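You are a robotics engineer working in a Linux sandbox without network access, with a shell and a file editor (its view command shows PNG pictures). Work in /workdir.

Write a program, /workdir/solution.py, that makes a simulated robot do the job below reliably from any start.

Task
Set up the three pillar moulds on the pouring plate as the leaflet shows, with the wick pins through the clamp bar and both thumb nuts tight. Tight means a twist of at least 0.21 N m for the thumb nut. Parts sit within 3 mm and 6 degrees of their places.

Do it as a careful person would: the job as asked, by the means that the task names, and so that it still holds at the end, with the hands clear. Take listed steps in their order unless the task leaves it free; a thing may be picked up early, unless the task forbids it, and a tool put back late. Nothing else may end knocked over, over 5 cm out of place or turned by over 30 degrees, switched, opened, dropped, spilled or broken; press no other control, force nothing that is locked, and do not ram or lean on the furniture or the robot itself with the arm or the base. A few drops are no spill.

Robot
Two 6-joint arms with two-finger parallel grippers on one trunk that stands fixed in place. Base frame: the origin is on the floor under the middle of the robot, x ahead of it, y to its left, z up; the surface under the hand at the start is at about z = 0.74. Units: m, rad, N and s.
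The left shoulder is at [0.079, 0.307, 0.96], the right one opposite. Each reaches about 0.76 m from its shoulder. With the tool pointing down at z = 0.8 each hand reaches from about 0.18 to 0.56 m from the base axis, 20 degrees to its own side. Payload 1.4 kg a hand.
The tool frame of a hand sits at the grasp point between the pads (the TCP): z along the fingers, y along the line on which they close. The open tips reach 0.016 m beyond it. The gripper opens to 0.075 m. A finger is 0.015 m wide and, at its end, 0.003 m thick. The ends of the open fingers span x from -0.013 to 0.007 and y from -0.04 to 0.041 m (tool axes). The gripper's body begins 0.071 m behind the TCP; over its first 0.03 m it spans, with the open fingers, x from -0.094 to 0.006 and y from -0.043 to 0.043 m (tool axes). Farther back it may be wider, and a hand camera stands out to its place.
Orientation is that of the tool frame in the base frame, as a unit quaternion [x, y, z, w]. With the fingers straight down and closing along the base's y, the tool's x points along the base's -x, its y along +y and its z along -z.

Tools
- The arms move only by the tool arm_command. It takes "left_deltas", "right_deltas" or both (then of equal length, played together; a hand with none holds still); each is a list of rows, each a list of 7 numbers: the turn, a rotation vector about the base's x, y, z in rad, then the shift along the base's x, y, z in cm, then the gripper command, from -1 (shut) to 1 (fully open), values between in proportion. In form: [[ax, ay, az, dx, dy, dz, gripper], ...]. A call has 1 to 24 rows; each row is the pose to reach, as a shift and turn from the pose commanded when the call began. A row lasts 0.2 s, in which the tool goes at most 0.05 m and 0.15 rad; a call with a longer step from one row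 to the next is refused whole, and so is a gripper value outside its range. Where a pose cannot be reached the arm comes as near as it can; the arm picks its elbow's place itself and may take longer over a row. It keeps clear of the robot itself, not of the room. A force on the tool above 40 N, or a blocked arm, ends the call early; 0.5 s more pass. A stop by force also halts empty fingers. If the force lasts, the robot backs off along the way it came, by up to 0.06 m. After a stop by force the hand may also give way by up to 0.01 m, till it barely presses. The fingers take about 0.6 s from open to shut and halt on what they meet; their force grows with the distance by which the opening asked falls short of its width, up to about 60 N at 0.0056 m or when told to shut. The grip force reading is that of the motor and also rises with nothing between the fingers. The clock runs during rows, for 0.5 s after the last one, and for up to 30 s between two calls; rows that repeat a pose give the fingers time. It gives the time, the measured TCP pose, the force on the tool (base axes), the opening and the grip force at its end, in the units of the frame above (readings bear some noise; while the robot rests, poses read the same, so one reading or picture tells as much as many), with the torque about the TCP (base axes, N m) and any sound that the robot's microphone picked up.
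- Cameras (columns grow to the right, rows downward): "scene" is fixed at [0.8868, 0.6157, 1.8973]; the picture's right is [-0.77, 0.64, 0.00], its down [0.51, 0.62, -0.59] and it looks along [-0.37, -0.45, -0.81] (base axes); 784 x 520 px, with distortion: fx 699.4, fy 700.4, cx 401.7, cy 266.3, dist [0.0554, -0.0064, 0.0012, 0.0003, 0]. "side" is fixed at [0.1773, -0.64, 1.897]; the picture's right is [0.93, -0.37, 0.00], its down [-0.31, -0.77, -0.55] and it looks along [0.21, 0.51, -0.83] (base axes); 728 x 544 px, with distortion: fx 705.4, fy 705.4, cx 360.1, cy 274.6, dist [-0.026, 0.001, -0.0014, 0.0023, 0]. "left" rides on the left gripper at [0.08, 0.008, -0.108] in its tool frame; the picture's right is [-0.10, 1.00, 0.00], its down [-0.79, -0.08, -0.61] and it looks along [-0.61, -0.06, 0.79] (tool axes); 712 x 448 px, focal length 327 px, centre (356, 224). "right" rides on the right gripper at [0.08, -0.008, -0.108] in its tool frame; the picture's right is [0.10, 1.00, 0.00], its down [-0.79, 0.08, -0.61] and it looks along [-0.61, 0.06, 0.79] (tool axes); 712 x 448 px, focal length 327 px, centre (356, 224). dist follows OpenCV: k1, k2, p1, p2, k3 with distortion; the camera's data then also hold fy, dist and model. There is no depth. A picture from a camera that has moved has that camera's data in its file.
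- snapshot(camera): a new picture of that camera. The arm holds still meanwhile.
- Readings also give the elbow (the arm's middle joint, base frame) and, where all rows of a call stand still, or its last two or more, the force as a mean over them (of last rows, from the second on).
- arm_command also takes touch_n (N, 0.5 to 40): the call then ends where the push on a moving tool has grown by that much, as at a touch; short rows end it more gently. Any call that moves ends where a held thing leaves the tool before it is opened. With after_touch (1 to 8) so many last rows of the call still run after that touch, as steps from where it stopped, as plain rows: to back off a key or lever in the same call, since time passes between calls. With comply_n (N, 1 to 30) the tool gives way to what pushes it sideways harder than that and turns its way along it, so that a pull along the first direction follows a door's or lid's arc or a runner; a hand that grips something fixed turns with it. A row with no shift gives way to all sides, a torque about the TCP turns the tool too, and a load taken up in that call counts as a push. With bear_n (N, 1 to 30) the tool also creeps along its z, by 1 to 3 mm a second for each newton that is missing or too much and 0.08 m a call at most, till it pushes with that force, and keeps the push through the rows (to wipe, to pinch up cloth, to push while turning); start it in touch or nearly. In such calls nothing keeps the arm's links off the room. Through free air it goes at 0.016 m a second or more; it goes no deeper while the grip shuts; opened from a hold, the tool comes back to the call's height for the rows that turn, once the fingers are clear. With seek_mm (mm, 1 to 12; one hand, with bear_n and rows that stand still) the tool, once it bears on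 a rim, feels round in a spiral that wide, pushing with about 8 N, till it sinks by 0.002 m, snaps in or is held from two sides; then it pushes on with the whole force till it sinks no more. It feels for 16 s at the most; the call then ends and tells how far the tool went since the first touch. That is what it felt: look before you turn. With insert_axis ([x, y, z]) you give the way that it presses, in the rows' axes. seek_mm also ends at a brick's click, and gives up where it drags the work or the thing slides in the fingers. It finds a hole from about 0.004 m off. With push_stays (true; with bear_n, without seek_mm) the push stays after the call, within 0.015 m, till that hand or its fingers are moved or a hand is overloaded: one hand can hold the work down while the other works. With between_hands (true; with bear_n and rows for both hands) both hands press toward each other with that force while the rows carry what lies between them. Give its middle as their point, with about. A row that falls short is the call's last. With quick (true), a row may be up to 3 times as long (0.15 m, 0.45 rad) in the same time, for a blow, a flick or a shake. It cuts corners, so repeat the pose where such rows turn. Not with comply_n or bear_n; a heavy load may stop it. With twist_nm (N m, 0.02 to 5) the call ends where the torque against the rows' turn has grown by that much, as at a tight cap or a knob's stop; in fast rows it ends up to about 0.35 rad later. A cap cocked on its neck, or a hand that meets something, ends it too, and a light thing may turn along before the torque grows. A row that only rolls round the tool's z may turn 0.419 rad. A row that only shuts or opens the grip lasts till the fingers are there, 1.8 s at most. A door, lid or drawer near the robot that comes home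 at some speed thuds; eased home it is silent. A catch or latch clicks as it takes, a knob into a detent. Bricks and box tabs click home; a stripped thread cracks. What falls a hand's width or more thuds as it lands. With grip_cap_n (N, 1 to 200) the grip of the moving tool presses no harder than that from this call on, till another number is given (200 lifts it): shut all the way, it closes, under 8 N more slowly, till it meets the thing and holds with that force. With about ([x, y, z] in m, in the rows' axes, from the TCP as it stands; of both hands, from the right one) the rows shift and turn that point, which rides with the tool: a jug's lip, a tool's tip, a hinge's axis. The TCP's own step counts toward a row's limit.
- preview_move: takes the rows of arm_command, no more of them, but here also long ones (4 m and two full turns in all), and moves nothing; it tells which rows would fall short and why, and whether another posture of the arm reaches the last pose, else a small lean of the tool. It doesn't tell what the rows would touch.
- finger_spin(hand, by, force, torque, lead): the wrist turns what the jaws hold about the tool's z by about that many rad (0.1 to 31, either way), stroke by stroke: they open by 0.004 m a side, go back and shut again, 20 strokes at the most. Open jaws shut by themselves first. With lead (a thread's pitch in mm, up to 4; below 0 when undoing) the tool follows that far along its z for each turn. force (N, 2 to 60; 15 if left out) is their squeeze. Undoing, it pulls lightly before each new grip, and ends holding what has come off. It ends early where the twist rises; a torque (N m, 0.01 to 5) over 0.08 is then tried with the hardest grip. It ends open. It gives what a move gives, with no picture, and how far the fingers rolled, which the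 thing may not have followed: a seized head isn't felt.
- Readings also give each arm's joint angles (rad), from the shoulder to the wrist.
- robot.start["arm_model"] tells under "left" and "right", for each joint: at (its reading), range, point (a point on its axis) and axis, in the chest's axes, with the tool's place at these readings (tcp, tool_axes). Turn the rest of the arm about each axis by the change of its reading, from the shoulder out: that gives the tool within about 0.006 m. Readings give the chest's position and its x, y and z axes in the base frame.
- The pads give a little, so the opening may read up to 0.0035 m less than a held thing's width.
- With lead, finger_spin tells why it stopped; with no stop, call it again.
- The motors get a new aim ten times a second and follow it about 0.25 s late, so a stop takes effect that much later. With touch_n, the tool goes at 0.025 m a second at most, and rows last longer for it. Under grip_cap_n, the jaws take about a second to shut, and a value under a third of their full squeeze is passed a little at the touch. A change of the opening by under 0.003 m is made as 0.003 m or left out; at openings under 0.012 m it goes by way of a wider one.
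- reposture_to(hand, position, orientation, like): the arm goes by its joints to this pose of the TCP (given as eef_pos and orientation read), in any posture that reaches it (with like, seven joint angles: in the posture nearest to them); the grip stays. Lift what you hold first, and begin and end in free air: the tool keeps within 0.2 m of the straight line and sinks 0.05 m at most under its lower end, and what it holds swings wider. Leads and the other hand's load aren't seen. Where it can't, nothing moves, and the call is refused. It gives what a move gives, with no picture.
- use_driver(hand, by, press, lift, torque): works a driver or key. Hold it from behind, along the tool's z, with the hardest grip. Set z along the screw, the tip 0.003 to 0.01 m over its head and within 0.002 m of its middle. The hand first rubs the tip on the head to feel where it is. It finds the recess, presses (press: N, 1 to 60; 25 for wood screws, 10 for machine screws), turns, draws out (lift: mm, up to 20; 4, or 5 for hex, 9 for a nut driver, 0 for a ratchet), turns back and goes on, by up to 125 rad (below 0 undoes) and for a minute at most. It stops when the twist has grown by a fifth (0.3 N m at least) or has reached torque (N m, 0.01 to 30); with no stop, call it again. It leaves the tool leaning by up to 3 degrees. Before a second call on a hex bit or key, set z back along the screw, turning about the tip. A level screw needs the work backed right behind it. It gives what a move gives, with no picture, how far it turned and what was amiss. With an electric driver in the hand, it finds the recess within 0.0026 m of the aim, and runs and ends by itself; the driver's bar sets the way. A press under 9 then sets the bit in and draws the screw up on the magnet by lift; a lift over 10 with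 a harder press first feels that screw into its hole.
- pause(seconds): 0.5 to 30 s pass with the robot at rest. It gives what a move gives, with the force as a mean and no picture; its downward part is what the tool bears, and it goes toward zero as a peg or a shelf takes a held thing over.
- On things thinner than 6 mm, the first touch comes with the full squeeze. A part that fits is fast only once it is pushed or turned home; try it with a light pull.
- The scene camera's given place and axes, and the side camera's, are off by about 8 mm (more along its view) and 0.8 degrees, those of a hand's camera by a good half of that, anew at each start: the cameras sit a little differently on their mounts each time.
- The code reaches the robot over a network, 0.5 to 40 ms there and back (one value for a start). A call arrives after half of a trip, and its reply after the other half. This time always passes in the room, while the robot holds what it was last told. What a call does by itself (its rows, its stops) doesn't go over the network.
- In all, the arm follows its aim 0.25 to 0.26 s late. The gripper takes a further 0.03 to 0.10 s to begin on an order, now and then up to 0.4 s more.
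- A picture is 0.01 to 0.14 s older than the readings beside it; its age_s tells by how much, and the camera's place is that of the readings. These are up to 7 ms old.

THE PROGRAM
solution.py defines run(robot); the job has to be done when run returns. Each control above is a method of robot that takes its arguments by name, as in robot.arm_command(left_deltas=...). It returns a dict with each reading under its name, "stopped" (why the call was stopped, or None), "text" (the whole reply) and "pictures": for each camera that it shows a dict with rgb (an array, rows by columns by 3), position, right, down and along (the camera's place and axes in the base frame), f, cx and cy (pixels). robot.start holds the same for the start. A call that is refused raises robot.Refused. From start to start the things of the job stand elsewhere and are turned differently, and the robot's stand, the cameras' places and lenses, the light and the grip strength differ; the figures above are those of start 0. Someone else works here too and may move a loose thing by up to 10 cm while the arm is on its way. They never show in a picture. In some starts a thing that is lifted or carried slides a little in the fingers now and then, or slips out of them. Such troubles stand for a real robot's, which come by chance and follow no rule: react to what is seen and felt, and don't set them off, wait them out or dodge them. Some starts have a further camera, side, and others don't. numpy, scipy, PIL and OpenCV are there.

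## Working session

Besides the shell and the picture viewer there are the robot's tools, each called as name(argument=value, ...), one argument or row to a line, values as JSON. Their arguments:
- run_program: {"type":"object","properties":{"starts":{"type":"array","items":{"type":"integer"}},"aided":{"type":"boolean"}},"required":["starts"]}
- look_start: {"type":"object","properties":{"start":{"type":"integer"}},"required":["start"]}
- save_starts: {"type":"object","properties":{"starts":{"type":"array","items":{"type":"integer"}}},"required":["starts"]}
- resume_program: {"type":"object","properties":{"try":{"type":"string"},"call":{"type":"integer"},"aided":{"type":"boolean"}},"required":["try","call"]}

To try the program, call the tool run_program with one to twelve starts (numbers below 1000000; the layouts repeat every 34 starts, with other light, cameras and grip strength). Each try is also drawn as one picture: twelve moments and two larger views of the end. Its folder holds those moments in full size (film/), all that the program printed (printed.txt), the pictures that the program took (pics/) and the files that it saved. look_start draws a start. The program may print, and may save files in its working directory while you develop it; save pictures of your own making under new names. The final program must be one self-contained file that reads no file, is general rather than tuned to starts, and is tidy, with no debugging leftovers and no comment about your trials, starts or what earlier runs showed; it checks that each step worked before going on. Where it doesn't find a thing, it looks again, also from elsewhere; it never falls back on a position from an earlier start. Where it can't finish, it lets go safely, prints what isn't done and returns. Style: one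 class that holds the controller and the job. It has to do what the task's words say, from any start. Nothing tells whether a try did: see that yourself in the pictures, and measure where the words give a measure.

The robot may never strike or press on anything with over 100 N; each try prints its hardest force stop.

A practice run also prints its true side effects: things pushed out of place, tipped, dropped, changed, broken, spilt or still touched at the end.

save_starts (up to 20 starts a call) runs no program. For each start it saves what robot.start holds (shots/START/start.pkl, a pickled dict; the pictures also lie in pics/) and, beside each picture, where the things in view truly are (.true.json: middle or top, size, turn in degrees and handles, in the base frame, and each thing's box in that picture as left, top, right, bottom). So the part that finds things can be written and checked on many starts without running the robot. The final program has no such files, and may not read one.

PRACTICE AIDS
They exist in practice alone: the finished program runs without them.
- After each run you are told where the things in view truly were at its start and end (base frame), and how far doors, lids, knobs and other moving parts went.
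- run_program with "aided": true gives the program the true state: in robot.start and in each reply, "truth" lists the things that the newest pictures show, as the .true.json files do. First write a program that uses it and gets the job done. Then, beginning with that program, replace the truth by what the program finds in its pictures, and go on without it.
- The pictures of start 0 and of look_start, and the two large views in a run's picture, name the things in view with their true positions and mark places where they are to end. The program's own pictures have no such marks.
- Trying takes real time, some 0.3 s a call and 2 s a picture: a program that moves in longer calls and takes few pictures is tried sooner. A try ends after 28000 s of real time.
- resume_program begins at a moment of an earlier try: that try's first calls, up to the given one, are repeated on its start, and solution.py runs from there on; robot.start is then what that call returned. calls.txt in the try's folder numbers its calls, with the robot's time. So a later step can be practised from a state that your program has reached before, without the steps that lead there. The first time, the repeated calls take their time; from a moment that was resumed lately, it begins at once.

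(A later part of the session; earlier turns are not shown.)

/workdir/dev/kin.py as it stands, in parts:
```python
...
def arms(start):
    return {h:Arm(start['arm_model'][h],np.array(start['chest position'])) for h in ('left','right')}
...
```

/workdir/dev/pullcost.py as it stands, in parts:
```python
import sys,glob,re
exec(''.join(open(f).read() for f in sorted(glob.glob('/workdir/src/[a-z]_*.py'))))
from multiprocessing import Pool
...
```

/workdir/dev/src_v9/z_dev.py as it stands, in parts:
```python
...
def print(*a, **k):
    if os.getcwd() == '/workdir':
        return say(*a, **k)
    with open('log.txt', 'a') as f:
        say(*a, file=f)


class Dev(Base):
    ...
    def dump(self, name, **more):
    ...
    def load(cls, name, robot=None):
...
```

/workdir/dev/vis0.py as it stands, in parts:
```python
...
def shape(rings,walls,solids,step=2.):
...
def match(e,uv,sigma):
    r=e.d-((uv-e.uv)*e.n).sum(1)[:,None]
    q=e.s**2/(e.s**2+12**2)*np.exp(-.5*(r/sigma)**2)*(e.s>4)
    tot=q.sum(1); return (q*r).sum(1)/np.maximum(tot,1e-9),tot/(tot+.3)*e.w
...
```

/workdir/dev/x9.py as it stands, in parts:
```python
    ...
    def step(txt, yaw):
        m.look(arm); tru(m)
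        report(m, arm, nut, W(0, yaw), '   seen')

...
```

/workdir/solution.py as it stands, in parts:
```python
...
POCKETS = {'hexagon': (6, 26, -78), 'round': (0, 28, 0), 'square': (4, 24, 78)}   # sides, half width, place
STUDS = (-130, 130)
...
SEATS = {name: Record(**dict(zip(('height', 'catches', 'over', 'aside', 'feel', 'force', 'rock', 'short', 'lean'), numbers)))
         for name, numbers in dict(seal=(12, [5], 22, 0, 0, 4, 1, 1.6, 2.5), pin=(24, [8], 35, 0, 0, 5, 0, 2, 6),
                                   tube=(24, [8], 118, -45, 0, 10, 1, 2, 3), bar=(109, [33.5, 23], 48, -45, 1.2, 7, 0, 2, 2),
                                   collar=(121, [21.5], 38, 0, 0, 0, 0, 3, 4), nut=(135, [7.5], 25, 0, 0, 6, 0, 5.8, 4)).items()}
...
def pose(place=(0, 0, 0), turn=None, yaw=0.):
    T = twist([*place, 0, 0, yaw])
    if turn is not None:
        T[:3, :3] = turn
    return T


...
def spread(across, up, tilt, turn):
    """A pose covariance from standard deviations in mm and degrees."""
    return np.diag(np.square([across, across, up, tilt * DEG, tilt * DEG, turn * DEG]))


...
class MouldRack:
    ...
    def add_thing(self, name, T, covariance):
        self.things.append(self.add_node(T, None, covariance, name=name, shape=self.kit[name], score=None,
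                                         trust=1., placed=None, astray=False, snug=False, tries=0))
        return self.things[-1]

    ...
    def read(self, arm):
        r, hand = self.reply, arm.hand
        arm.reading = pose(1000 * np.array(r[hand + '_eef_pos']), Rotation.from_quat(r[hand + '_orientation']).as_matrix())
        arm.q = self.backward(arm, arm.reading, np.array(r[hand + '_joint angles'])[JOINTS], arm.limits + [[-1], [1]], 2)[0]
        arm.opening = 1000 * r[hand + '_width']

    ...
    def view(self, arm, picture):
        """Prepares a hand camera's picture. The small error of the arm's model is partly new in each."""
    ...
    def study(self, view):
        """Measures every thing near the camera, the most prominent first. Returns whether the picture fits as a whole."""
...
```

View /workdir/runs/061_start156/film.png

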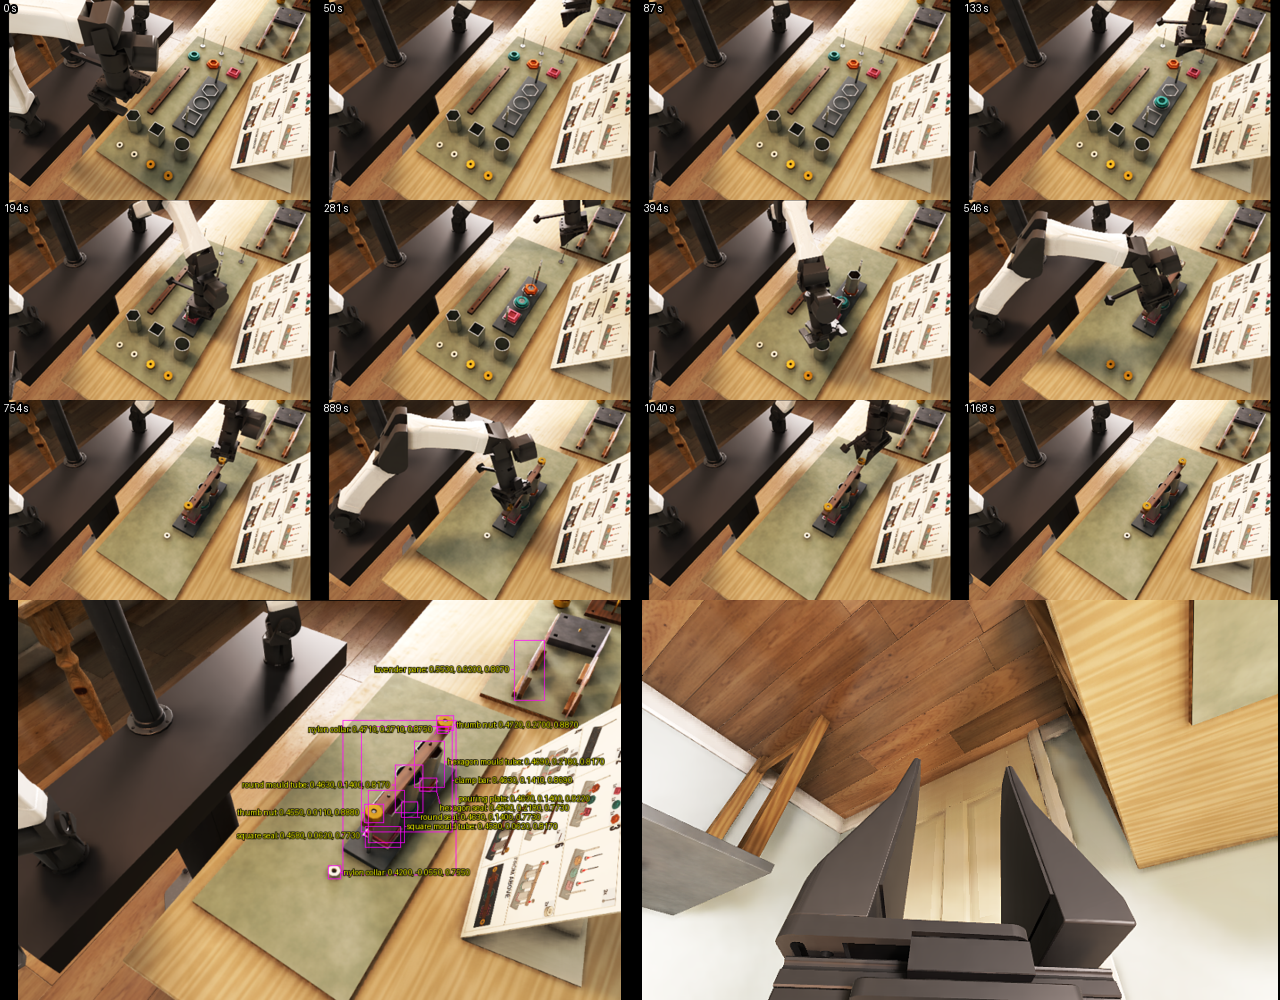

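```bash
cd /workdir && cat > dev/sheet.py <<'E'
import sys, glob, cv2, numpy as np
d=sys.argv[2]; ims=[]
for n in sys.argv[3:]:
    x=glob.glob(f'runs/{d}/pics/{n}_*.png')[0]; im=cv2.imread(x); cv2.putText(im,n,(5,28),0,1,(0,0,255),2); ims.append(cv2.resize(im,(534,336),interpolation=cv2.INTER_AREA))
while len(ims)%3: ims.append(0*ims[0])
cv2.imwrite(sys.argv[1],np.vstack([np.hstack(ims[i:i+3]) for i in range(0,len(ims),3)]))
E
python3 dev/sheet.py v/s.png 061_start156 340 344 346 348 350 352 359 361 368 372 411 421; sed -n 300,332p runs/061_start156/calls.txt | cut -c1-100 | tr '\n' ';'
```

```text
300 507.8 s snapshot;301 512.7 s arm_command;302 517.9 s arm_command;303 517.9 s snapshot;304 519.7 s arm_command;305 519.7 s snapshot;306 522.7 s arm_command;307 522.7 s snapshot;308 526.6 s arm_command;309 526.6 s snapshot;310 528.5 s arm_command;311 528.5 s snapshot;312 529.9 s arm_command;313 530.6 s arm_command;314 531.4 s arm_command;315 532.7 s arm_command;316 534.0 s arm_command;317 538.4 s arm_command;318 538.4 s snapshot;319 540.3 s arm_command;320 540.3 s snapshot;321 541.6 s arm_command;322 542.4 s arm_command;323 543.2 s arm_command;324 544.9 s arm_command;325 546.5 s arm_command;326 546.5 s snapshot;327 547.8 s arm_command;328 548.7 s arm_command;329 550.6 s arm_command;330 550.7 s snapshot;331 555.2 s arm_command;332 558.8 s arm_command;
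```

View /workdir/v/s.png

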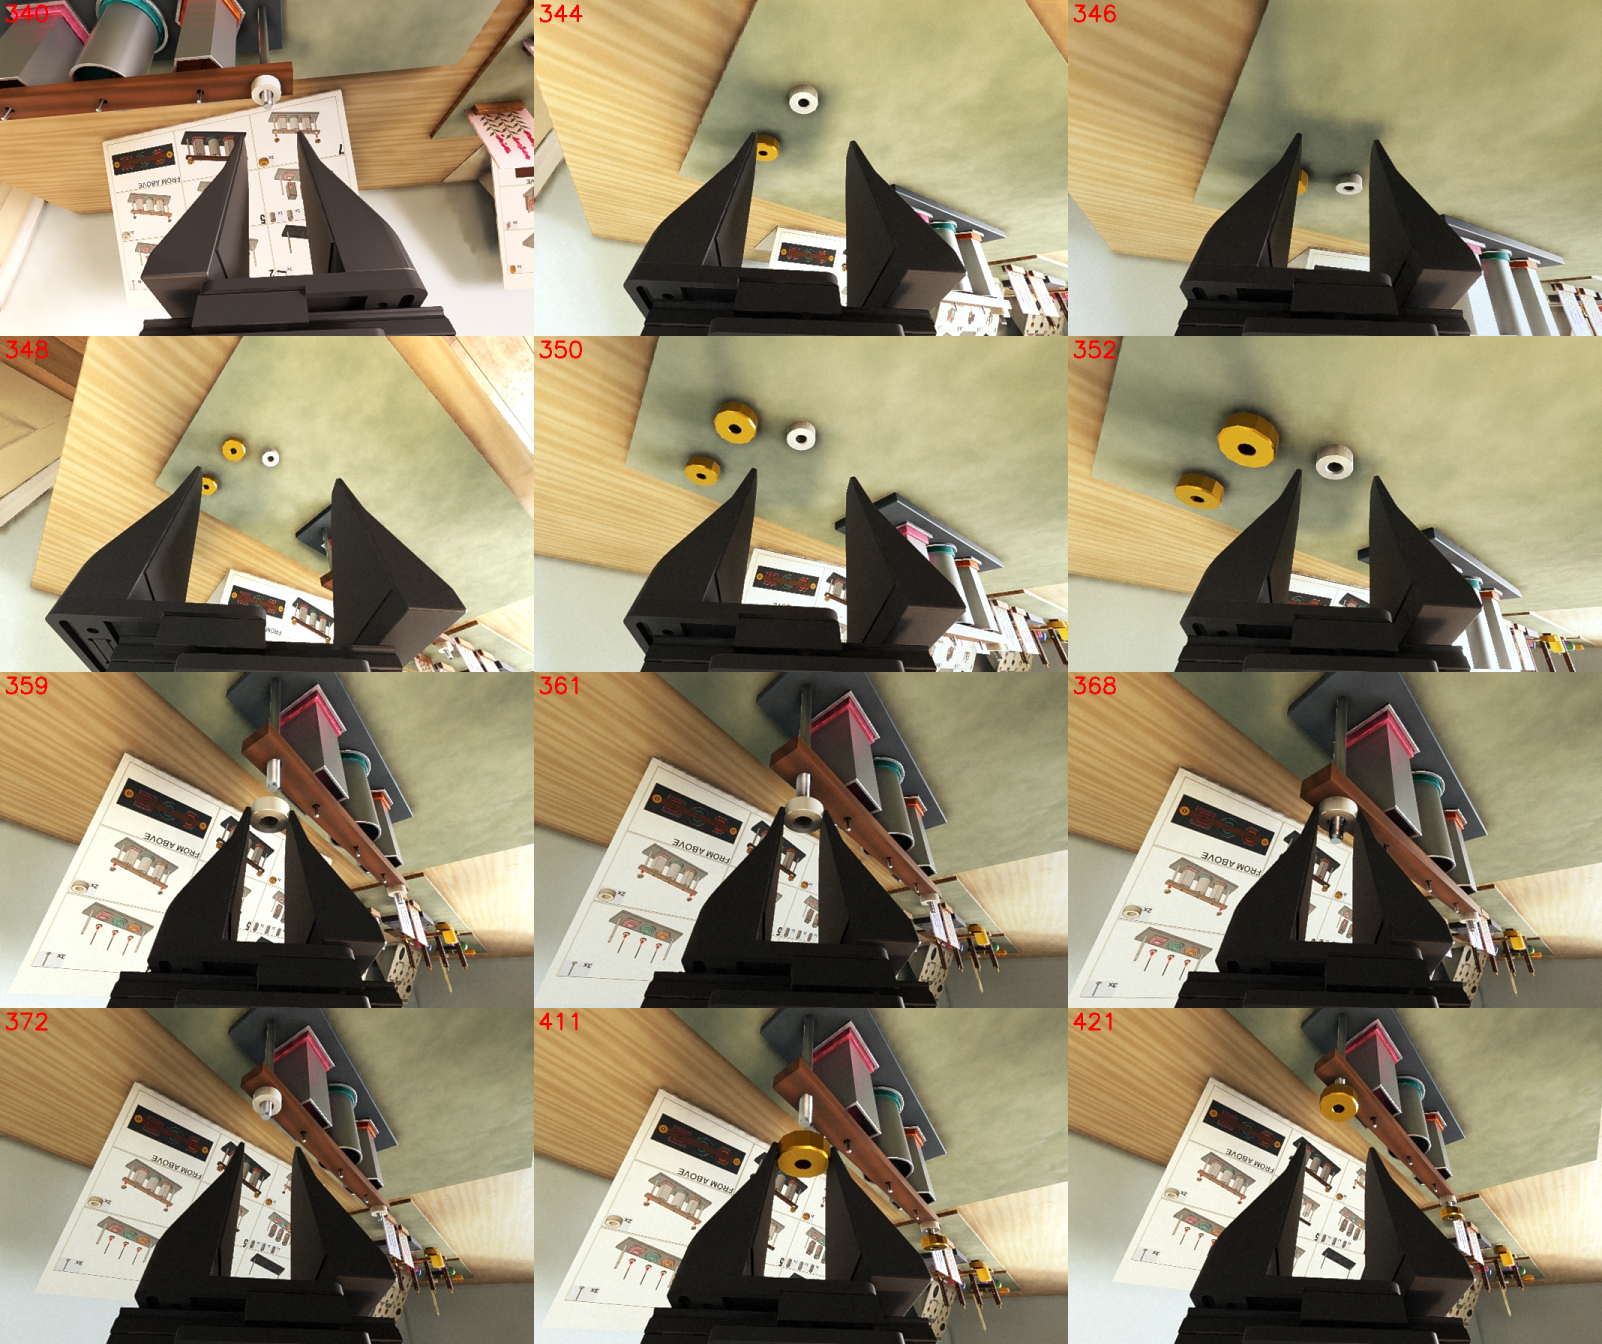

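```bash
cd /workdir && python3 dev/sheet.py v/s.png 061_start156 377 379 388 390 394 398 401 403 413; sed -n 331,368p runs/061_start156/calls.txt | cut -c1-100 | tr '\n' ';'
```

```text
331 555.2 s arm_command;332 558.8 s arm_command;333 563.4 s arm_command;334 567.7 s arm_command;335 567.7 s snapshot;336 569.5 s arm_command;337 569.5 s snapshot;338 570.7 s arm_command;339 571.4 s arm_command;340 573.0 s arm_command;341 574.3 s arm_command;342 579.4 s arm_command;343 583.1 s arm_command;344 586.9 s arm_command;345 586.9 s snapshot;346 588.5 s arm_command;347 588.5 s snapshot;348 589.6 s arm_command;349 591.1 s arm_command;350 592.7 s arm_command;351 592.7 s snapshot;352 593.9 s arm_command;353 594.8 s arm_command;354 596.7 s arm_command;355 596.8 s snapshot;356 601.6 s arm_command;357 607.0 s arm_command;358 607.0 s snapshot;359 608.8 s arm_command;360 608.9 s snapshot;361 610.0 s arm_command;362 610.7 s arm_command;363 611.5 s arm_command;364 613.0 s arm_command;365 614.4 s arm_command;366 619.5 s arm_command;367 619.5 s snapshot;368 621.5 s arm_command;
```

View /workdir/v/s.png

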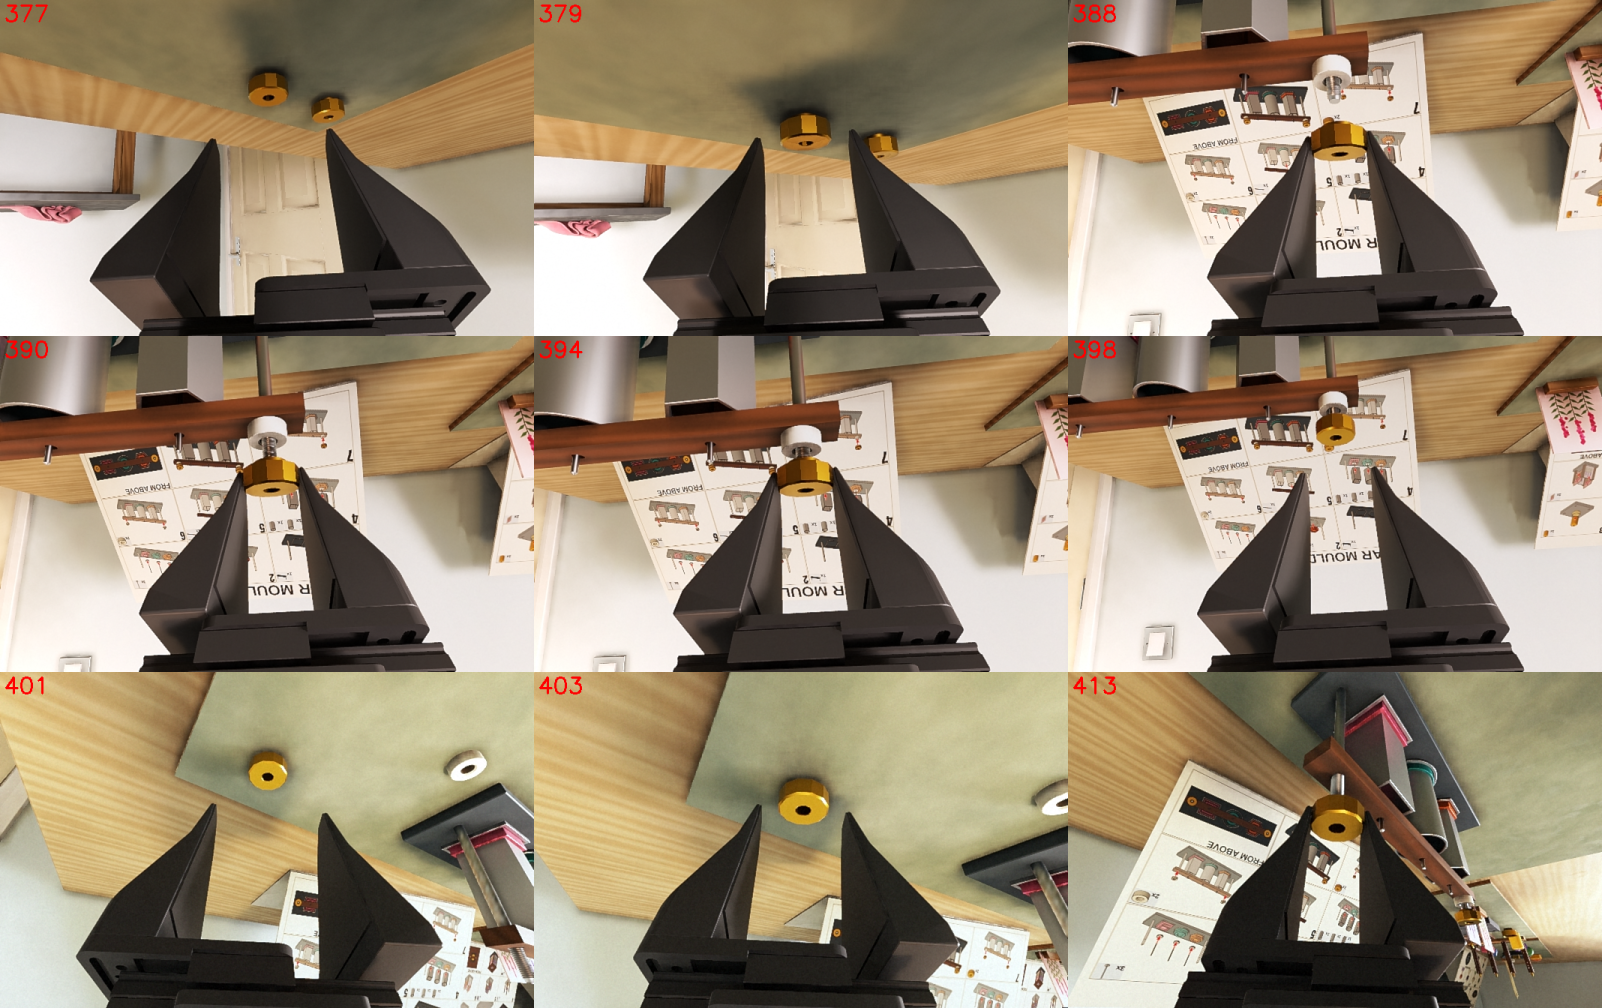

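```bash
cd /workdir && cat > dev/probe.py <<'E'
import cv2, numpy as np
def run(robot):
    s = robot.start
    print({k: v for k, v in s.items() if k.startswith('left') or k in ('time_s', 'stopped')})
    for cam in ('scene', 'side'):
        try:
            r = robot.snapshot(camera=cam)
            print([(x['name'], x['centre'], x.get('yaw')) for x in r.get('truth', []) if 'collar' in x['name'] or 'plate' in x['name'] or 'bar' in x['name']])
        except Exception as e:
            print(cam, e)
E
cp dev/probe.py solution.py; cat runs/061_start156/pics/377_left.json | head -30; cat runs/061_start156/pics/379_left.json | tr -d ' \n'
```

```text
{"position": [0.3248, -0.0302, 0.8584], "right": [0.7983, 0.6017, 0.0253], "down": [0.1376, -0.2231, 0.965], "along": [0.5863, -0.7669, -0.2609], "f": 327.3, "cx": 356.0, "cy": 224.0, "age_s": 0.053}{"position":[0.3448,-0.0547,0.8145],"right":[0.8013,0.5975,0.0297],"down":[0.1386,-0.2337,0.9624],"along":[0.5819,-0.7671,-0.2701],"f":327.3,"cx":356.0,"cy":224.0,"age_s":0.037}
```

resume_program(
  try="061_start156",
  call=341,
  aided=true,
)

```text
start 156: the program ran to its end; ended at 574 s after 2 calls; force stops 0; side effects: mr nut0 is still touched; picture: runs/062_start156/film.png
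truly, at the start (base frame, m): pouring plate middle [0.465, 0.139, 0.822], turned -92.0 degrees; hexagon seal middle [0.412, 0.371, 0.761], turned -92.0 degrees; wick pin middle [0.515, 0.458, 0.805], turned -92.0 degrees; hexagon mould tube middle [0.297, -0.085, 0.793], turned -92.0 degrees; round seal middle [0.312, 0.374, 0.761], turned -92.0 degrees; wick pin middle [0.415, 0.461, 0.805], turned -92.0 degrees; round mould tube middle [0.497, -0.092, 0.793], turned -92.0 degrees; square seal middle [0.512, 0.368, 0.761], turned -92.0 degrees; wick pin middle [0.315, 0.464, 0.805], turned -92.0 degrees; square mould tube middle [0.397, -0.089, 0.793], turned -92.0 degrees; clamp bar middle [0.315, 0.144, 0.757], turned -92.0 degrees; nylon collar middle [0.294, -0.175, 0.755], turned -92.0 degrees; nylon collar middle [0.359, -0.177, 0.755], turned -92.0 degrees; thumb nut middle [0.429, -0.18, 0.758], turned -92.0 degrees; thumb nut middle [0.499, -0.182, 0.758], turned -92.0 degrees; lavender pane middle [0.553, 0.62, 0.807], turned -90.0 degrees
truly, at the end (base frame, m): pouring plate middle [0.465, 0.139, 0.822], turned -92.0 degrees; hexagon seal middle [0.468, 0.217, 0.773], turned -152.0 degrees; wick pin middle [0.462, 0.062, 0.829], turned -145.0 degrees; hexagon mould tube middle [0.468, 0.217, 0.817], turned -92.0 degrees; round seal middle [0.465, 0.139, 0.773], turned 166.0 degrees; wick pin middle [0.464, 0.139, 0.829], turned -140.0 degrees; round mould tube middle [0.464, 0.139, 0.817], turned -72.0 degrees; square seal middle [0.462, 0.061, 0.773], turned -92.0 degrees; wick pin middle [0.468, 0.218, 0.829], turned 141.0 degrees; square mould tube middle [0.462, 0.061, 0.817], turned -3.0 degrees; clamp bar middle [0.464, 0.14, 0.866],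 turned -92.0 degrees; nylon collar middle [0.469, 0.269, 0.876], turned -35.0 degrees; nylon collar middle [0.461, 0.01, 0.876], turned -82.0 degrees; thumb nut middle [0.427, -0.178, 0.772], turned -92.0 degrees; thumb nut middle [0.499, -0.182, 0.758], turned -92.0 degrees; pillar mould work board middle [0.405, 0.141, 0.745], turned -92.0 degrees
{'stopped': None, 'time_s': 574.3, 'left_eef_pos': [0.4299, -0.166, 0.7789], 'left_orientation': [0.393, 0.867, -0.138, 0.275], 'left_ft_force': [0.3, 0.0, -1.5], 'left_wrist_torque': [0.03, -0.04, 0.01], 'left_width': 0.029, 'left_finger_force': 39.9, 'left_joint angles': [0.897, 1.077, 0.0, 1.08, 0.358, 1.574, 0.045], 'left_elbow': [0.2169, 0.1029, 1.085], "left joints allow a turn about the tool's z of": [2.094, -1.92]}
[('pouring plate', [0.465, 0.139, 0.822], -92.0), ('clamp bar', [0.464, 0.14, 0.866], -92.0), ('nylon collar', [0.469, 0.269, 0.876], -35.0), ('nylon collar', [0.461, 0.01, 0.876], -82.0)]
[('pouring plate', [0.465, 0.139, 0.822], -92.0), ('clamp bar', [0.464, 0.14, 0.866], -92.0), ('nylon collar', [0.469, 0.269, 0.876], -35.0), ('nylon collar', [0.461, 0.01, 0.876], -82.0)]
```

resume_program(
  try="061_start156",
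  call=342,
  aided=true,
)

```text
start 156: the program ran to its end; ended at 579 s after 2 calls; force stops 0; side effects: mr nut0 is still touched; picture: runs/063_start156/film.png
truly, at the start (base frame, m): pouring plate middle [0.465, 0.139, 0.822], turned -92.0 degrees; hexagon seal middle [0.412, 0.371, 0.761], turned -92.0 degrees; wick pin middle [0.515, 0.458, 0.805], turned -92.0 degrees; hexagon mould tube middle [0.297, -0.085, 0.793], turned -92.0 degrees; round seal middle [0.312, 0.374, 0.761], turned -92.0 degrees; wick pin middle [0.415, 0.461, 0.805], turned -92.0 degrees; round mould tube middle [0.497, -0.092, 0.793], turned -92.0 degrees; square seal middle [0.512, 0.368, 0.761], turned -92.0 degrees; wick pin middle [0.315, 0.464, 0.805], turned -92.0 degrees; square mould tube middle [0.397, -0.089, 0.793], turned -92.0 degrees; clamp bar middle [0.315, 0.144, 0.757], turned -92.0 degrees; nylon collar middle [0.294, -0.175, 0.755], turned -92.0 degrees; nylon collar middle [0.359, -0.177, 0.755], turned -92.0 degrees; thumb nut middle [0.429, -0.18, 0.758], turned -92.0 degrees; thumb nut middle [0.499, -0.182, 0.758], turned -92.0 degrees; lavender pane middle [0.553, 0.62, 0.807], turned -90.0 degrees
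truly, at the end (base frame, m): pouring plate middle [0.465, 0.139, 0.822], turned -92.0 degrees; hexagon seal middle [0.468, 0.217, 0.773], turned -152.0 degrees; hexagon mould tube middle [0.468, 0.217, 0.817], turned -92.0 degrees; round seal middle [0.465, 0.139, 0.773], turned 166.0 degrees; round mould tube middle [0.464, 0.139, 0.817], turned -72.0 degrees; square seal middle [0.462, 0.061, 0.773], turned -92.0 degrees; square mould tube middle [0.462, 0.061, 0.817], turned -3.0 degrees; clamp bar middle [0.464, 0.14, 0.866], turned -92.0 degrees; nylon collar middle [0.469, 0.269, 0.876], turned -35.0 degrees; nylon collar middle [0.461, 0.01, 0.876], turned -82.0 degrees; thumb nut middle [0.348, 0.001, 0.785], turned -74.0 degrees; thumb nut middle [0.499, -0.182, 0.758], turned -92.0 degrees; pillar mould work board middle [0.405, 0.141, 0.745], turned -92.0 degrees; pillar mould leaflet middle [0.729, 0.175, 0.873], turned -82.0 degrees
{'stopped': None, 'time_s': 579.4, 'left_eef_pos': [0.3483, 0.0125, 0.7893], 'left_orientation': [0.253, 0.917, -0.084, 0.296], 'left_ft_force': [0.7, -0.2, -1.7], 'left_wrist_torque': [0.03, -0.02, -0.01], 'left_width': 0.029, 'left_finger_force': 39.9, 'left_joint angles': [0.826, 0.454, 0.0, 2.19, -0.106, 1.735, 0.237], 'left_elbow': [0.1519, 0.1999, 1.197], "left joints allow a turn about the tool's z of": [2.269, -1.745]}
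[('pouring plate', [0.465, 0.139, 0.822], -92.0), ('clamp bar', [0.464, 0.14, 0.866], -92.0), ('nylon collar', [0.469, 0.269, 0.876], -35.0), ('nylon collar', [0.461, 0.01, 0.876], -82.0)]
[('pouring plate', [0.465, 0.139, 0.822], -92.0), ('clamp bar', [0.464, 0.14, 0.866], -92.0), ('nylon collar', [0.469, 0.269, 0.876], -35.0), ('nylon collar', [0.461, 0.01, 0.876], -82.0)]
```

```bash
cd /workdir && cat > dev/probe.py <<'E'
def run(robot):
    s = robot.start
    print({k: v for k, v in s.items() if k.endswith(('pos', 'angles', 'orientation', 'elbow')) or k in ('time_s', 'stopped')})
E
cp dev/probe.py solution.py
```

```text
(no output)
```

resume_program(
  try="061_start156",
  call=356,
)

```text
start 156: the program ran to its end; ended at 602 s after 0 calls; force stops 0; side effects: none; picture: runs/064_start156/film.png
truly, at the start (base frame, m): pouring plate middle [0.465, 0.139, 0.822], turned -92.0 degrees; hexagon seal middle [0.412, 0.371, 0.761], turned -92.0 degrees; wick pin middle [0.515, 0.458, 0.805], turned -92.0 degrees; hexagon mould tube middle [0.297, -0.085, 0.793], turned -92.0 degrees; round seal middle [0.312, 0.374, 0.761], turned -92.0 degrees; wick pin middle [0.415, 0.461, 0.805], turned -92.0 degrees; round mould tube middle [0.497, -0.092, 0.793], turned -92.0 degrees; square seal middle [0.512, 0.368, 0.761], turned -92.0 degrees; wick pin middle [0.315, 0.464, 0.805], turned -92.0 degrees; square mould tube middle [0.397, -0.089, 0.793], turned -92.0 degrees; clamp bar middle [0.315, 0.144, 0.757], turned -92.0 degrees; nylon collar middle [0.294, -0.175, 0.755], turned -92.0 degrees; nylon collar middle [0.359, -0.177, 0.755], turned -92.0 degrees; thumb nut middle [0.429, -0.18, 0.758], turned -92.0 degrees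; thumb nut middle [0.499, -0.182, 0.758], turned -92.0 degrees; lavender pane middle [0.553, 0.62, 0.807], turned -90.0 degrees
truly, at the end (base frame, m): pouring plate middle [0.465, 0.139, 0.822], turned -92.0 degrees; hexagon seal middle [0.468, 0.217, 0.773], turned -152.0 degrees; hexagon mould tube middle [0.468, 0.217, 0.817], turned -92.0 degrees; round seal middle [0.465, 0.139, 0.773], turned 166.0 degrees; round mould tube middle [0.464, 0.139, 0.817], turned -72.0 degrees; square seal middle [0.462, 0.061, 0.773], turned -92.0 degrees; square mould tube middle [0.462, 0.061, 0.817], turned -3.0 degrees; clamp bar middle [0.465, 0.139, 0.866], turned -92.0 degrees; nylon collar middle [0.469, 0.269, 0.876], turned -15.0 degrees; nylon collar middle [0.42, -0.055, 0.755], turned 18.0 degrees; thumb nut middle [0.469, 0.269, 0.896], turned -42.0 degrees; thumb nut middle [0.499, -0.182, 0.758], turned -92.0 degrees; lavender pane middle [0.553, 0.62, 0.807], turned -90.0 degrees
{'stopped': None, 'time_s': 601.6, 'left_eef_pos': [0.2477, 0.4566, 1.0336], 'left_orientation': [-0.339, 0.935, 0.036, 0.096], 'left_joint angles': [-0.695, -0.106, 0.0, 1.695, 1.346, 1.573, 0.0], 'left_elbow': [0.0539, 0.2949, 1.223], 'right_eef_pos': [0.2446, -0.4566, 1.0309], 'right_orientation': [0.341, 0.935, -0.036, 0.09], 'right_joint angles': [-0.7, -0.105, 0.0, 1.707, 1.346, 1.578, -0.002], 'right_elbow': [0.054, -0.295, 1.2231]}
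```

resume_program(
  try="061_start156",
  call=343,
)

```text
start 156: the program ran to its end; ended at 583 s after 0 calls; force stops 0; side effects: mr nut0 is still touched; picture: runs/065_start156/film.png
truly, at the start (base frame, m): pouring plate middle [0.465, 0.139, 0.822], turned -92.0 degrees; hexagon seal middle [0.412, 0.371, 0.761], turned -92.0 degrees; wick pin middle [0.515, 0.458, 0.805], turned -92.0 degrees; hexagon mould tube middle [0.297, -0.085, 0.793], turned -92.0 degrees; round seal middle [0.312, 0.374, 0.761], turned -92.0 degrees; wick pin middle [0.415, 0.461, 0.805], turned -92.0 degrees; round mould tube middle [0.497, -0.092, 0.793], turned -92.0 degrees; square seal middle [0.512, 0.368, 0.761], turned -92.0 degrees; wick pin middle [0.315, 0.464, 0.805], turned -92.0 degrees; square mould tube middle [0.397, -0.089, 0.793], turned -92.0 degrees; clamp bar middle [0.315, 0.144, 0.757], turned -92.0 degrees; nylon collar middle [0.294, -0.175, 0.755], turned -92.0 degrees; nylon collar middle [0.359, -0.177, 0.755], turned -92.0 degrees; thumb nut middle [0.429, -0.18, 0.758], turned -92.0 degrees; thumb nut middle [0.499, -0.182, 0.758], turned -92.0 degrees; lavender pane middle [0.553, 0.62, 0.807], turned -90.0 degrees
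truly, at the end (base frame, m): pouring plate middle [0.465, 0.139, 0.822], turned -92.0 degrees; hexagon seal middle [0.468, 0.217, 0.773], turned -152.0 degrees; hexagon mould tube middle [0.468, 0.217, 0.817], turned -92.0 degrees; round seal middle [0.465, 0.139, 0.773], turned 166.0 degrees; round mould tube middle [0.464, 0.139, 0.817], turned -72.0 degrees; square seal middle [0.462, 0.061, 0.773], turned -92.0 degrees; square mould tube middle [0.462, 0.061, 0.817], turned -3.0 degrees; clamp bar middle [0.464, 0.14, 0.866], turned -92.0 degrees; nylon collar middle [0.469, 0.269, 0.876], turned -35.0 degrees; nylon collar middle [0.461, 0.01, 0.876], turned -82.0 degrees; thumb nut middle [0.411, 0.342, 0.815], turned -53.0 degrees; thumb nut middle [0.499, -0.182, 0.758], turned -92.0 degrees; pillar mould work board middle [0.405, 0.141, 0.745], turned -92.0 degrees; lavender pane middle [0.553, 0.62, 0.807], turned -90.0 degrees; pillar mould leaflet middle [0.729, 0.175, 0.873], turned -82.0 degrees; heather pane middle [0.673, 0.62, 0.807], turned -90.0 degrees
{'stopped': None, 'time_s': 583.1, 'left_eef_pos': [0.406, 0.3405, 0.8178], 'left_orientation': [0.079, 0.948, -0.046, 0.306], 'left_joint angles': [-0.199, 0.202, 0.0, 2.396, -0.042, 1.321, -0.29], 'left_elbow': [0.1309, 0.3139, 1.219], 'right_eef_pos': [0.2449, -0.4567, 1.0309], 'right_orientation': [0.341, 0.935, -0.036, 0.09], 'right_joint angles': [-0.698, -0.105, 0.0, 1.707, 1.346, 1.578, -0.002], 'right_elbow': [0.054, -0.295, 1.2231]}
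```

resume_program(
  try="061_start156",
  call=349,
)

```text
start 156: the program ran to its end; ended at 591 s after 0 calls; force stops 0; side effects: mr nut0 is still touched; picture: runs/066_start156/film.png
truly, at the start (base frame, m): pouring plate middle [0.465, 0.139, 0.822], turned -92.0 degrees; hexagon seal middle [0.412, 0.371, 0.761], turned -92.0 degrees; wick pin middle [0.515, 0.458, 0.805], turned -92.0 degrees; hexagon mould tube middle [0.297, -0.085, 0.793], turned -92.0 degrees; round seal middle [0.312, 0.374, 0.761], turned -92.0 degrees; wick pin middle [0.415, 0.461, 0.805], turned -92.0 degrees; round mould tube middle [0.497, -0.092, 0.793], turned -92.0 degrees; square seal middle [0.512, 0.368, 0.761], turned -92.0 degrees; wick pin middle [0.315, 0.464, 0.805], turned -92.0 degrees; square mould tube middle [0.397, -0.089, 0.793], turned -92.0 degrees; clamp bar middle [0.315, 0.144, 0.757], turned -92.0 degrees; nylon collar middle [0.294, -0.175, 0.755], turned -92.0 degrees; nylon collar middle [0.359, -0.177, 0.755], turned -92.0 degrees; thumb nut middle [0.429, -0.18, 0.758], turned -92.0 degrees; thumb nut middle [0.499, -0.182, 0.758], turned -92.0 degrees; lavender pane middle [0.553, 0.62, 0.807], turned -90.0 degrees
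truly, at the end (base frame, m): pouring plate middle [0.465, 0.139, 0.822], turned -92.0 degrees; hexagon seal middle [0.468, 0.217, 0.773], turned -152.0 degrees; hexagon mould tube middle [0.468, 0.217, 0.817], turned -92.0 degrees; round seal middle [0.465, 0.139, 0.773], turned 166.0 degrees; round mould tube middle [0.464, 0.139, 0.817], turned -72.0 degrees; square seal middle [0.462, 0.061, 0.773], turned -92.0 degrees; square mould tube middle [0.462, 0.061, 0.817], turned -3.0 degrees; clamp bar middle [0.464, 0.14, 0.866], turned -92.0 degrees; nylon collar middle [0.469, 0.269, 0.876], turned -35.0 degrees; nylon collar middle [0.461, 0.01, 0.876], turned -82.0 degrees; thumb nut middle [0.469, 0.269, 0.896], turned -42.0 degrees; thumb nut middle [0.499, -0.182, 0.758], turned -92.0 degrees; pillar mould work board middle [0.405, 0.141, 0.745], turned -92.0 degrees; pillar mould leaflet middle [0.729, 0.175, 0.873], turned -82.0 degrees; lavender pane middle [0.553, 0.62, 0.807], turned -90.0 degrees; heather pane middle [0.673, 0.62, 0.807], turned -90.0 degrees
{'stopped': None, 'time_s': 591.1, 'left_eef_pos': [0.4654, 0.2692, 0.8976], 'left_orientation': [-0.003, 0.951, -0.006, 0.31], 'left_joint angles': [0.084, 0.188, 0.0, 2.037, 0.286, 1.611, 0.077], 'left_elbow': [0.1289, 0.2939, 1.219], 'right_eef_pos': [0.2448, -0.4567, 1.0309], 'right_orientation': [0.341, 0.935, -0.036, 0.09], 'right_joint angles': [-0.698, -0.105, 0.0, 1.707, 1.346, 1.578, -0.002], 'right_elbow': [0.054, -0.295, 1.2231]}
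```

resume_program(
  try="061_start156",
  call=351,
)

```text
start 156: the program ran to its end; ended at 593 s after 0 calls; force stops 0; side effects: mr nut0 is still touched; picture: runs/067_start156/film.png
truly, at the start (base frame, m): pouring plate middle [0.465, 0.139, 0.822], turned -92.0 degrees; hexagon seal middle [0.412, 0.371, 0.761], turned -92.0 degrees; wick pin middle [0.515, 0.458, 0.805], turned -92.0 degrees; hexagon mould tube middle [0.297, -0.085, 0.793], turned -92.0 degrees; round seal middle [0.312, 0.374, 0.761], turned -92.0 degrees; wick pin middle [0.415, 0.461, 0.805], turned -92.0 degrees; round mould tube middle [0.497, -0.092, 0.793], turned -92.0 degrees; square seal middle [0.512, 0.368, 0.761], turned -92.0 degrees; wick pin middle [0.315, 0.464, 0.805], turned -92.0 degrees; square mould tube middle [0.397, -0.089, 0.793], turned -92.0 degrees; clamp bar middle [0.315, 0.144, 0.757], turned -92.0 degrees; nylon collar middle [0.294, -0.175, 0.755], turned -92.0 degrees; nylon collar middle [0.359, -0.177, 0.755], turned -92.0 degrees; thumb nut middle [0.429, -0.18, 0.758], turned -92.0 degrees; thumb nut middle [0.499, -0.182, 0.758], turned -92.0 degrees; lavender pane middle [0.553, 0.62, 0.807], turned -90.0 degrees
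truly, at the end (base frame, m): pouring plate middle [0.465, 0.139, 0.822], turned -92.0 degrees; hexagon seal middle [0.468, 0.217, 0.773], turned -152.0 degrees; hexagon mould tube middle [0.468, 0.217, 0.817], turned -92.0 degrees; round seal middle [0.465, 0.139, 0.773], turned 166.0 degrees; wick pin middle [0.464, 0.139, 0.829], turned -140.0 degrees; round mould tube middle [0.464, 0.139, 0.817], turned -72.0 degrees; square seal middle [0.462, 0.061, 0.773], turned -92.0 degrees; wick pin middle [0.468, 0.218, 0.829], turned 141.0 degrees; square mould tube middle [0.462, 0.061, 0.817], turned -3.0 degrees; clamp bar middle [0.464, 0.14, 0.866], turned -92.0 degrees; nylon collar middle [0.469, 0.269, 0.876], turned -35.0 degrees; nylon collar middle [0.461, 0.01, 0.876], turned -82.0 degrees; thumb nut middle [0.469, 0.269, 0.896], turned -42.0 degrees; thumb nut middle [0.499, -0.182, 0.758], turned -92.0 degrees; pillar mould work board middle [0.405, 0.141, 0.745], turned -92.0 degrees; pillar mould leaflet middle [0.729, 0.175, 0.873], turned -82.0 degrees
{'stopped': None, 'time_s': 592.7, 'left_eef_pos': [0.4647, 0.2697, 0.8969], 'left_orientation': [-0.004, 0.951, -0.007, 0.31], 'left_joint angles': [0.082, 0.188, 0.0, 2.04, 0.284, 1.609, 0.079], 'left_elbow': [0.1288, 0.294, 1.2189], 'right_eef_pos': [0.2449, -0.4568, 1.0307], 'right_orientation': [0.341, 0.935, -0.036, 0.09], 'right_joint angles': [-0.698, -0.105, 0.0, 1.707, 1.346, 1.578, -0.002], 'right_elbow': [0.0539, -0.2949, 1.2232]}
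```

resume_program(
  try="061_start156",
  call=353,
)

```text
start 156: the program ran to its end; ended at 595 s after 0 calls; force stops 0; side effects: none; picture: runs/068_start156/film.png
truly, at the start (base frame, m): pouring plate middle [0.465, 0.139, 0.822], turned -92.0 degrees; hexagon seal middle [0.412, 0.371, 0.761], turned -92.0 degrees; wick pin middle [0.515, 0.458, 0.805], turned -92.0 degrees; hexagon mould tube middle [0.297, -0.085, 0.793], turned -92.0 degrees; round seal middle [0.312, 0.374, 0.761], turned -92.0 degrees; wick pin middle [0.415, 0.461, 0.805], turned -92.0 degrees; round mould tube middle [0.497, -0.092, 0.793], turned -92.0 degrees; square seal middle [0.512, 0.368, 0.761], turned -92.0 degrees; wick pin middle [0.315, 0.464, 0.805], turned -92.0 degrees; square mould tube middle [0.397, -0.089, 0.793], turned -92.0 degrees; clamp bar middle [0.315, 0.144, 0.757], turned -92.0 degrees; nylon collar middle [0.294, -0.175, 0.755], turned -92.0 degrees; nylon collar middle [0.359, -0.177, 0.755], turned -92.0 degrees; thumb nut middle [0.429, -0.18, 0.758], turned -92.0 degrees; thumb nut middle [0.499, -0.182, 0.758], turned -92.0 degrees; lavender pane middle [0.553, 0.62, 0.807], turned -90.0 degrees
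truly, at the end (base frame, m): pouring plate middle [0.465, 0.139, 0.822], turned -92.0 degrees; hexagon seal middle [0.468, 0.217, 0.773], turned -152.0 degrees; hexagon mould tube middle [0.468, 0.217, 0.817], turned -92.0 degrees; round seal middle [0.465, 0.139, 0.773], turned 166.0 degrees; wick pin middle [0.464, 0.139, 0.829], turned -140.0 degrees; round mould tube middle [0.464, 0.139, 0.817], turned -72.0 degrees; square seal middle [0.462, 0.061, 0.773], turned -92.0 degrees; wick pin middle [0.468, 0.218, 0.829], turned 141.0 degrees; square mould tube middle [0.462, 0.061, 0.817], turned -3.0 degrees; clamp bar middle [0.465, 0.139, 0.866], turned -92.0 degrees; nylon collar middle [0.469, 0.269, 0.876], turned -15.0 degrees; nylon collar middle [0.42, -0.055, 0.755], turned 18.0 degrees; thumb nut middle [0.469, 0.269, 0.896], turned -42.0 degrees; thumb nut middle [0.499, -0.182, 0.758], turned -92.0 degrees; pillar mould work board middle [0.405, 0.141, 0.745], turned -92.0 degrees; pillar mould leaflet middle [0.729, 0.175, 0.873], turned -82.0 degrees
{'stopped': None, 'time_s': 594.8, 'left_eef_pos': [0.4666, 0.2699, 0.8977], 'left_orientation': [-0.004, 0.949, -0.007, 0.315], 'left_joint angles': [0.082, 0.187, 0.0, 2.042, 0.272, 1.609, 0.077], 'left_elbow': [0.129, 0.2941, 1.2192], 'right_eef_pos': [0.2445, -0.4568, 1.0306], 'right_orientation': [0.341, 0.935, -0.036, 0.09], 'right_joint angles': [-0.698, -0.105, 0.0, 1.707, 1.346, 1.578, -0.002], 'right_elbow': [0.0539, -0.2949, 1.2232]}
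```

resume_program(
  try="061_start156",
  call=352,
)

```text
start 156: the program ran to its end; ended at 594 s after 0 calls; force stops 0; side effects: mr nut0 is still touched; picture: runs/069_start156/film.png
truly, at the start (base frame, m): pouring plate middle [0.465, 0.139, 0.822], turned -92.0 degrees; hexagon seal middle [0.412, 0.371, 0.761], turned -92.0 degrees; wick pin middle [0.515, 0.458, 0.805], turned -92.0 degrees; hexagon mould tube middle [0.297, -0.085, 0.793], turned -92.0 degrees; round seal middle [0.312, 0.374, 0.761], turned -92.0 degrees; wick pin middle [0.415, 0.461, 0.805], turned -92.0 degrees; round mould tube middle [0.497, -0.092, 0.793], turned -92.0 degrees; square seal middle [0.512, 0.368, 0.761], turned -92.0 degrees; wick pin middle [0.315, 0.464, 0.805], turned -92.0 degrees; square mould tube middle [0.397, -0.089, 0.793], turned -92.0 degrees; clamp bar middle [0.315, 0.144, 0.757], turned -92.0 degrees; nylon collar middle [0.294, -0.175, 0.755], turned -92.0 degrees; nylon collar middle [0.359, -0.177, 0.755], turned -92.0 degrees; thumb nut middle [0.429, -0.18, 0.758], turned -92.0 degrees; thumb nut middle [0.499, -0.182, 0.758], turned -92.0 degrees; lavender pane middle [0.553, 0.62, 0.807], turned -90.0 degrees
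truly, at the end (base frame, m): pouring plate middle [0.465, 0.139, 0.822], turned -92.0 degrees; hexagon seal middle [0.468, 0.217, 0.773], turned -152.0 degrees; hexagon mould tube middle [0.468, 0.217, 0.817], turned -92.0 degrees; round seal middle [0.465, 0.139, 0.773], turned 166.0 degrees; wick pin middle [0.464, 0.139, 0.829], turned -140.0 degrees; round mould tube middle [0.464, 0.139, 0.817], turned -72.0 degrees; square seal middle [0.462, 0.061, 0.773], turned -92.0 degrees; wick pin middle [0.468, 0.218, 0.829], turned 141.0 degrees; square mould tube middle [0.462, 0.061, 0.817], turned -3.0 degrees; clamp bar middle [0.465, 0.139, 0.866], turned -92.0 degrees; nylon collar middle [0.469, 0.269, 0.876], turned -15.0 degrees; nylon collar middle [0.418, -0.054, 0.757], turned 6.0 degrees; thumb nut middle [0.469, 0.269, 0.896], turned -42.0 degrees; thumb nut middle [0.499, -0.182, 0.758], turned -92.0 degrees; pillar mould work board middle [0.405, 0.141, 0.745], turned -92.0 degrees; pillar mould leaflet middle [0.729, 0.175, 0.873], turned -82.0 degrees
{'stopped': None, 'time_s': 593.9, 'left_eef_pos': [0.4654, 0.2699, 0.8977], 'left_orientation': [-0.003, 0.951, -0.006, 0.311], 'left_joint angles': [0.082, 0.187, 0.0, 2.039, 0.284, 1.609, 0.077], 'left_elbow': [0.1289, 0.2939, 1.219], 'right_eef_pos': [0.2447, -0.4566, 1.0309], 'right_orientation': [0.341, 0.935, -0.036, 0.09], 'right_joint angles': [-0.698, -0.105, 0.0, 1.707, 1.346, 1.578, -0.002], 'right_elbow': [0.054, -0.295, 1.2231]}
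```

```bash
cd /workdir && cp dev/clean_060.py solution.py && cat > dev/phantom.py <<'E'
import sys,glob,re
exec(''.join(open(f).read() for f in sorted(glob.glob('/workdir/src/[a-z]_*.py'))))
from multiprocessing import Pool
print=lambda *a,**k:None
RANK=list(SEATS)
def kind(n): return n.split()[-1]
def cov(name,x,t): return RANK.index(kind(t.name))<RANK.index(kind(name)) and (abs(t.T[0,3]-x)<5 or 'clamp bar' in (name,t.name))
def one(d):
    out=[]; step=None; first=False
    for l in open(f'runs/{d}/log.txt'):
        m=re.match(r'STEP \d+ (.*)',l)
        if m: step=m.group(1); first=True
        m=re.match(r'\s+look (\d+) .* slid',l)
        if m and first:
            first=False
            f=f'runs/{d}/lk_{m.group(1)}.pkl'
            s=Dev.load(f); arm=s.arms[s.hand]
            if arm.load is None: continue
            name=arm.load.name
            x=0 if 'bar' in step else STUDS['right' in step] if 'stud' in step else POCKETS[step.split()[-2]][2]
            Base.study(s,s.view(arm,s.shot))
            placed=[t for t in s.things if t.placed]
            ex=[t for t in placed if not any(cov(u.name,u.T[0,3],t) for u in placed)]
            for t in ex: out.append(('real',kind(name),kind(t.name),cov(name,x,t),t.score,f))
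            # phantom: the held kind already in its seat
            s=Dev.load(f); arm=s.arms[s.hand]
            h=SEATS[kind(name)].height+(2 if kind(name)=='nut' else 0)
            under=[t for t in s.things if t.placed and t.shape.soft and abs(t.T[0,3]-x)<5]
            seat=under[0].T@pose([0,0,12]) if h==24 else pose([x,0,h])
            t=s.add_thing(name,seat,spread(.2,.05,.05,.5)); t.parent=s.plate; t.placed='x'
            Base.study(s,s.view(arm,s.shot))
            out.append(('phantom',kind(name),kind(name),True,t.score,f))
    return out
with Pool(2) as p: R=sum(p.map(one,[f'059_start{k}' for k in range(126,138)]),[])
pickle.dump(R,open('dev/phantom.pkl','wb'))
for key in sorted({r[:4] for r in R}):
    v=[r[4] for r in R if r[:4]==key]; s=np.sort([x for x in v if x is not None])
    say(key,len(v),'none',len(v)-len(s),s[:4].round(2),s[-4:].round(2))
E
OMP_NUM_THREADS=1 timeout 570 python3 dev/phantom.py
```

```text
('phantom', 'bar', 'bar', True) 12 none 0 [0.18 0.19 0.21 0.21] [0.33 0.33 0.36 0.38]
('phantom', 'collar', 'collar', True) 24 none 0 [0.18 0.19 0.22 0.22] [0.48 0.51 0.52 0.54]
('phantom', 'nut', 'nut', True) 24 none 0 [0.17 0.21 0.23 0.24] [0.43 0.44 0.45 0.49]
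('phantom', 'pin', 'pin', True) 36 none 0 [0.36 0.45 0.5  0.5 ] [0.82 0.84 0.88 0.9 ]
('phantom', 'seal', 'seal', True) 36 none 25 [0.3  0.43 0.44 0.47] [0.57 0.64 0.65 0.73]
('phantom', 'tube', 'tube', True) 38 none 9 [0.18 0.19 0.23 0.25] [0.47 0.49 0.54 0.57]
('real', 'bar', 'tube', True) 36 none 11 [0.72 0.97 1.   1.  ] [1.1  1.11 1.11 1.17]
('real', 'collar', 'bar', True) 12 none 0 [0.78 0.96 0.96 0.97] [1.02 1.03 1.03 1.03]
('real', 'collar', 'collar', False) 12 none 12 [] []
('real', 'nut', 'collar', False) 12 none 11 [0.85] [0.85]
('real', 'nut', 'collar', np.True_) 24 none 0 [0.89 0.9  0.91 0.91] [1.01 1.01 1.04 1.05]
('real', 'nut', 'nut', False) 12 none 9 [0.86 0.91 0.91] [0.86 0.91 0.91]
('real', 'pin', 'pin', False) 36 none 8 [0.9  0.91 0.91 0.91] [1.04 1.06 1.11 1.13]
('real', 'pin', 'seal', False) 36 none 5 [0.89 0.92 0.93 0.94] [1.03 1.03 1.04 1.05]
('real', 'pin', 'seal', np.True_) 36 none 0 [0.87 0.91 0.92 0.92] [1.02 1.02 1.04 1.06]
('real', 'seal', 'seal', False) 36 none 0 [0.88 0.95 0.96 0.97] [1.06 1.06 1.07 1.07]
('real', 'tube', 'pin', False) 40 none 20 [0.91 0.93 0.94 0.95] [1.06 1.06 1.06 1.17]
('real', 'tube', 'pin', np.True_) 38 none 16 [0.9  0.9  0.9  0.92] [1.02 1.03 1.04 1.13]
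('real', 'tube', 'tube', False) 36 none 7 [1.01 1.02 1.02 1.03] [1.09 1.09 1.1  1.11]
```

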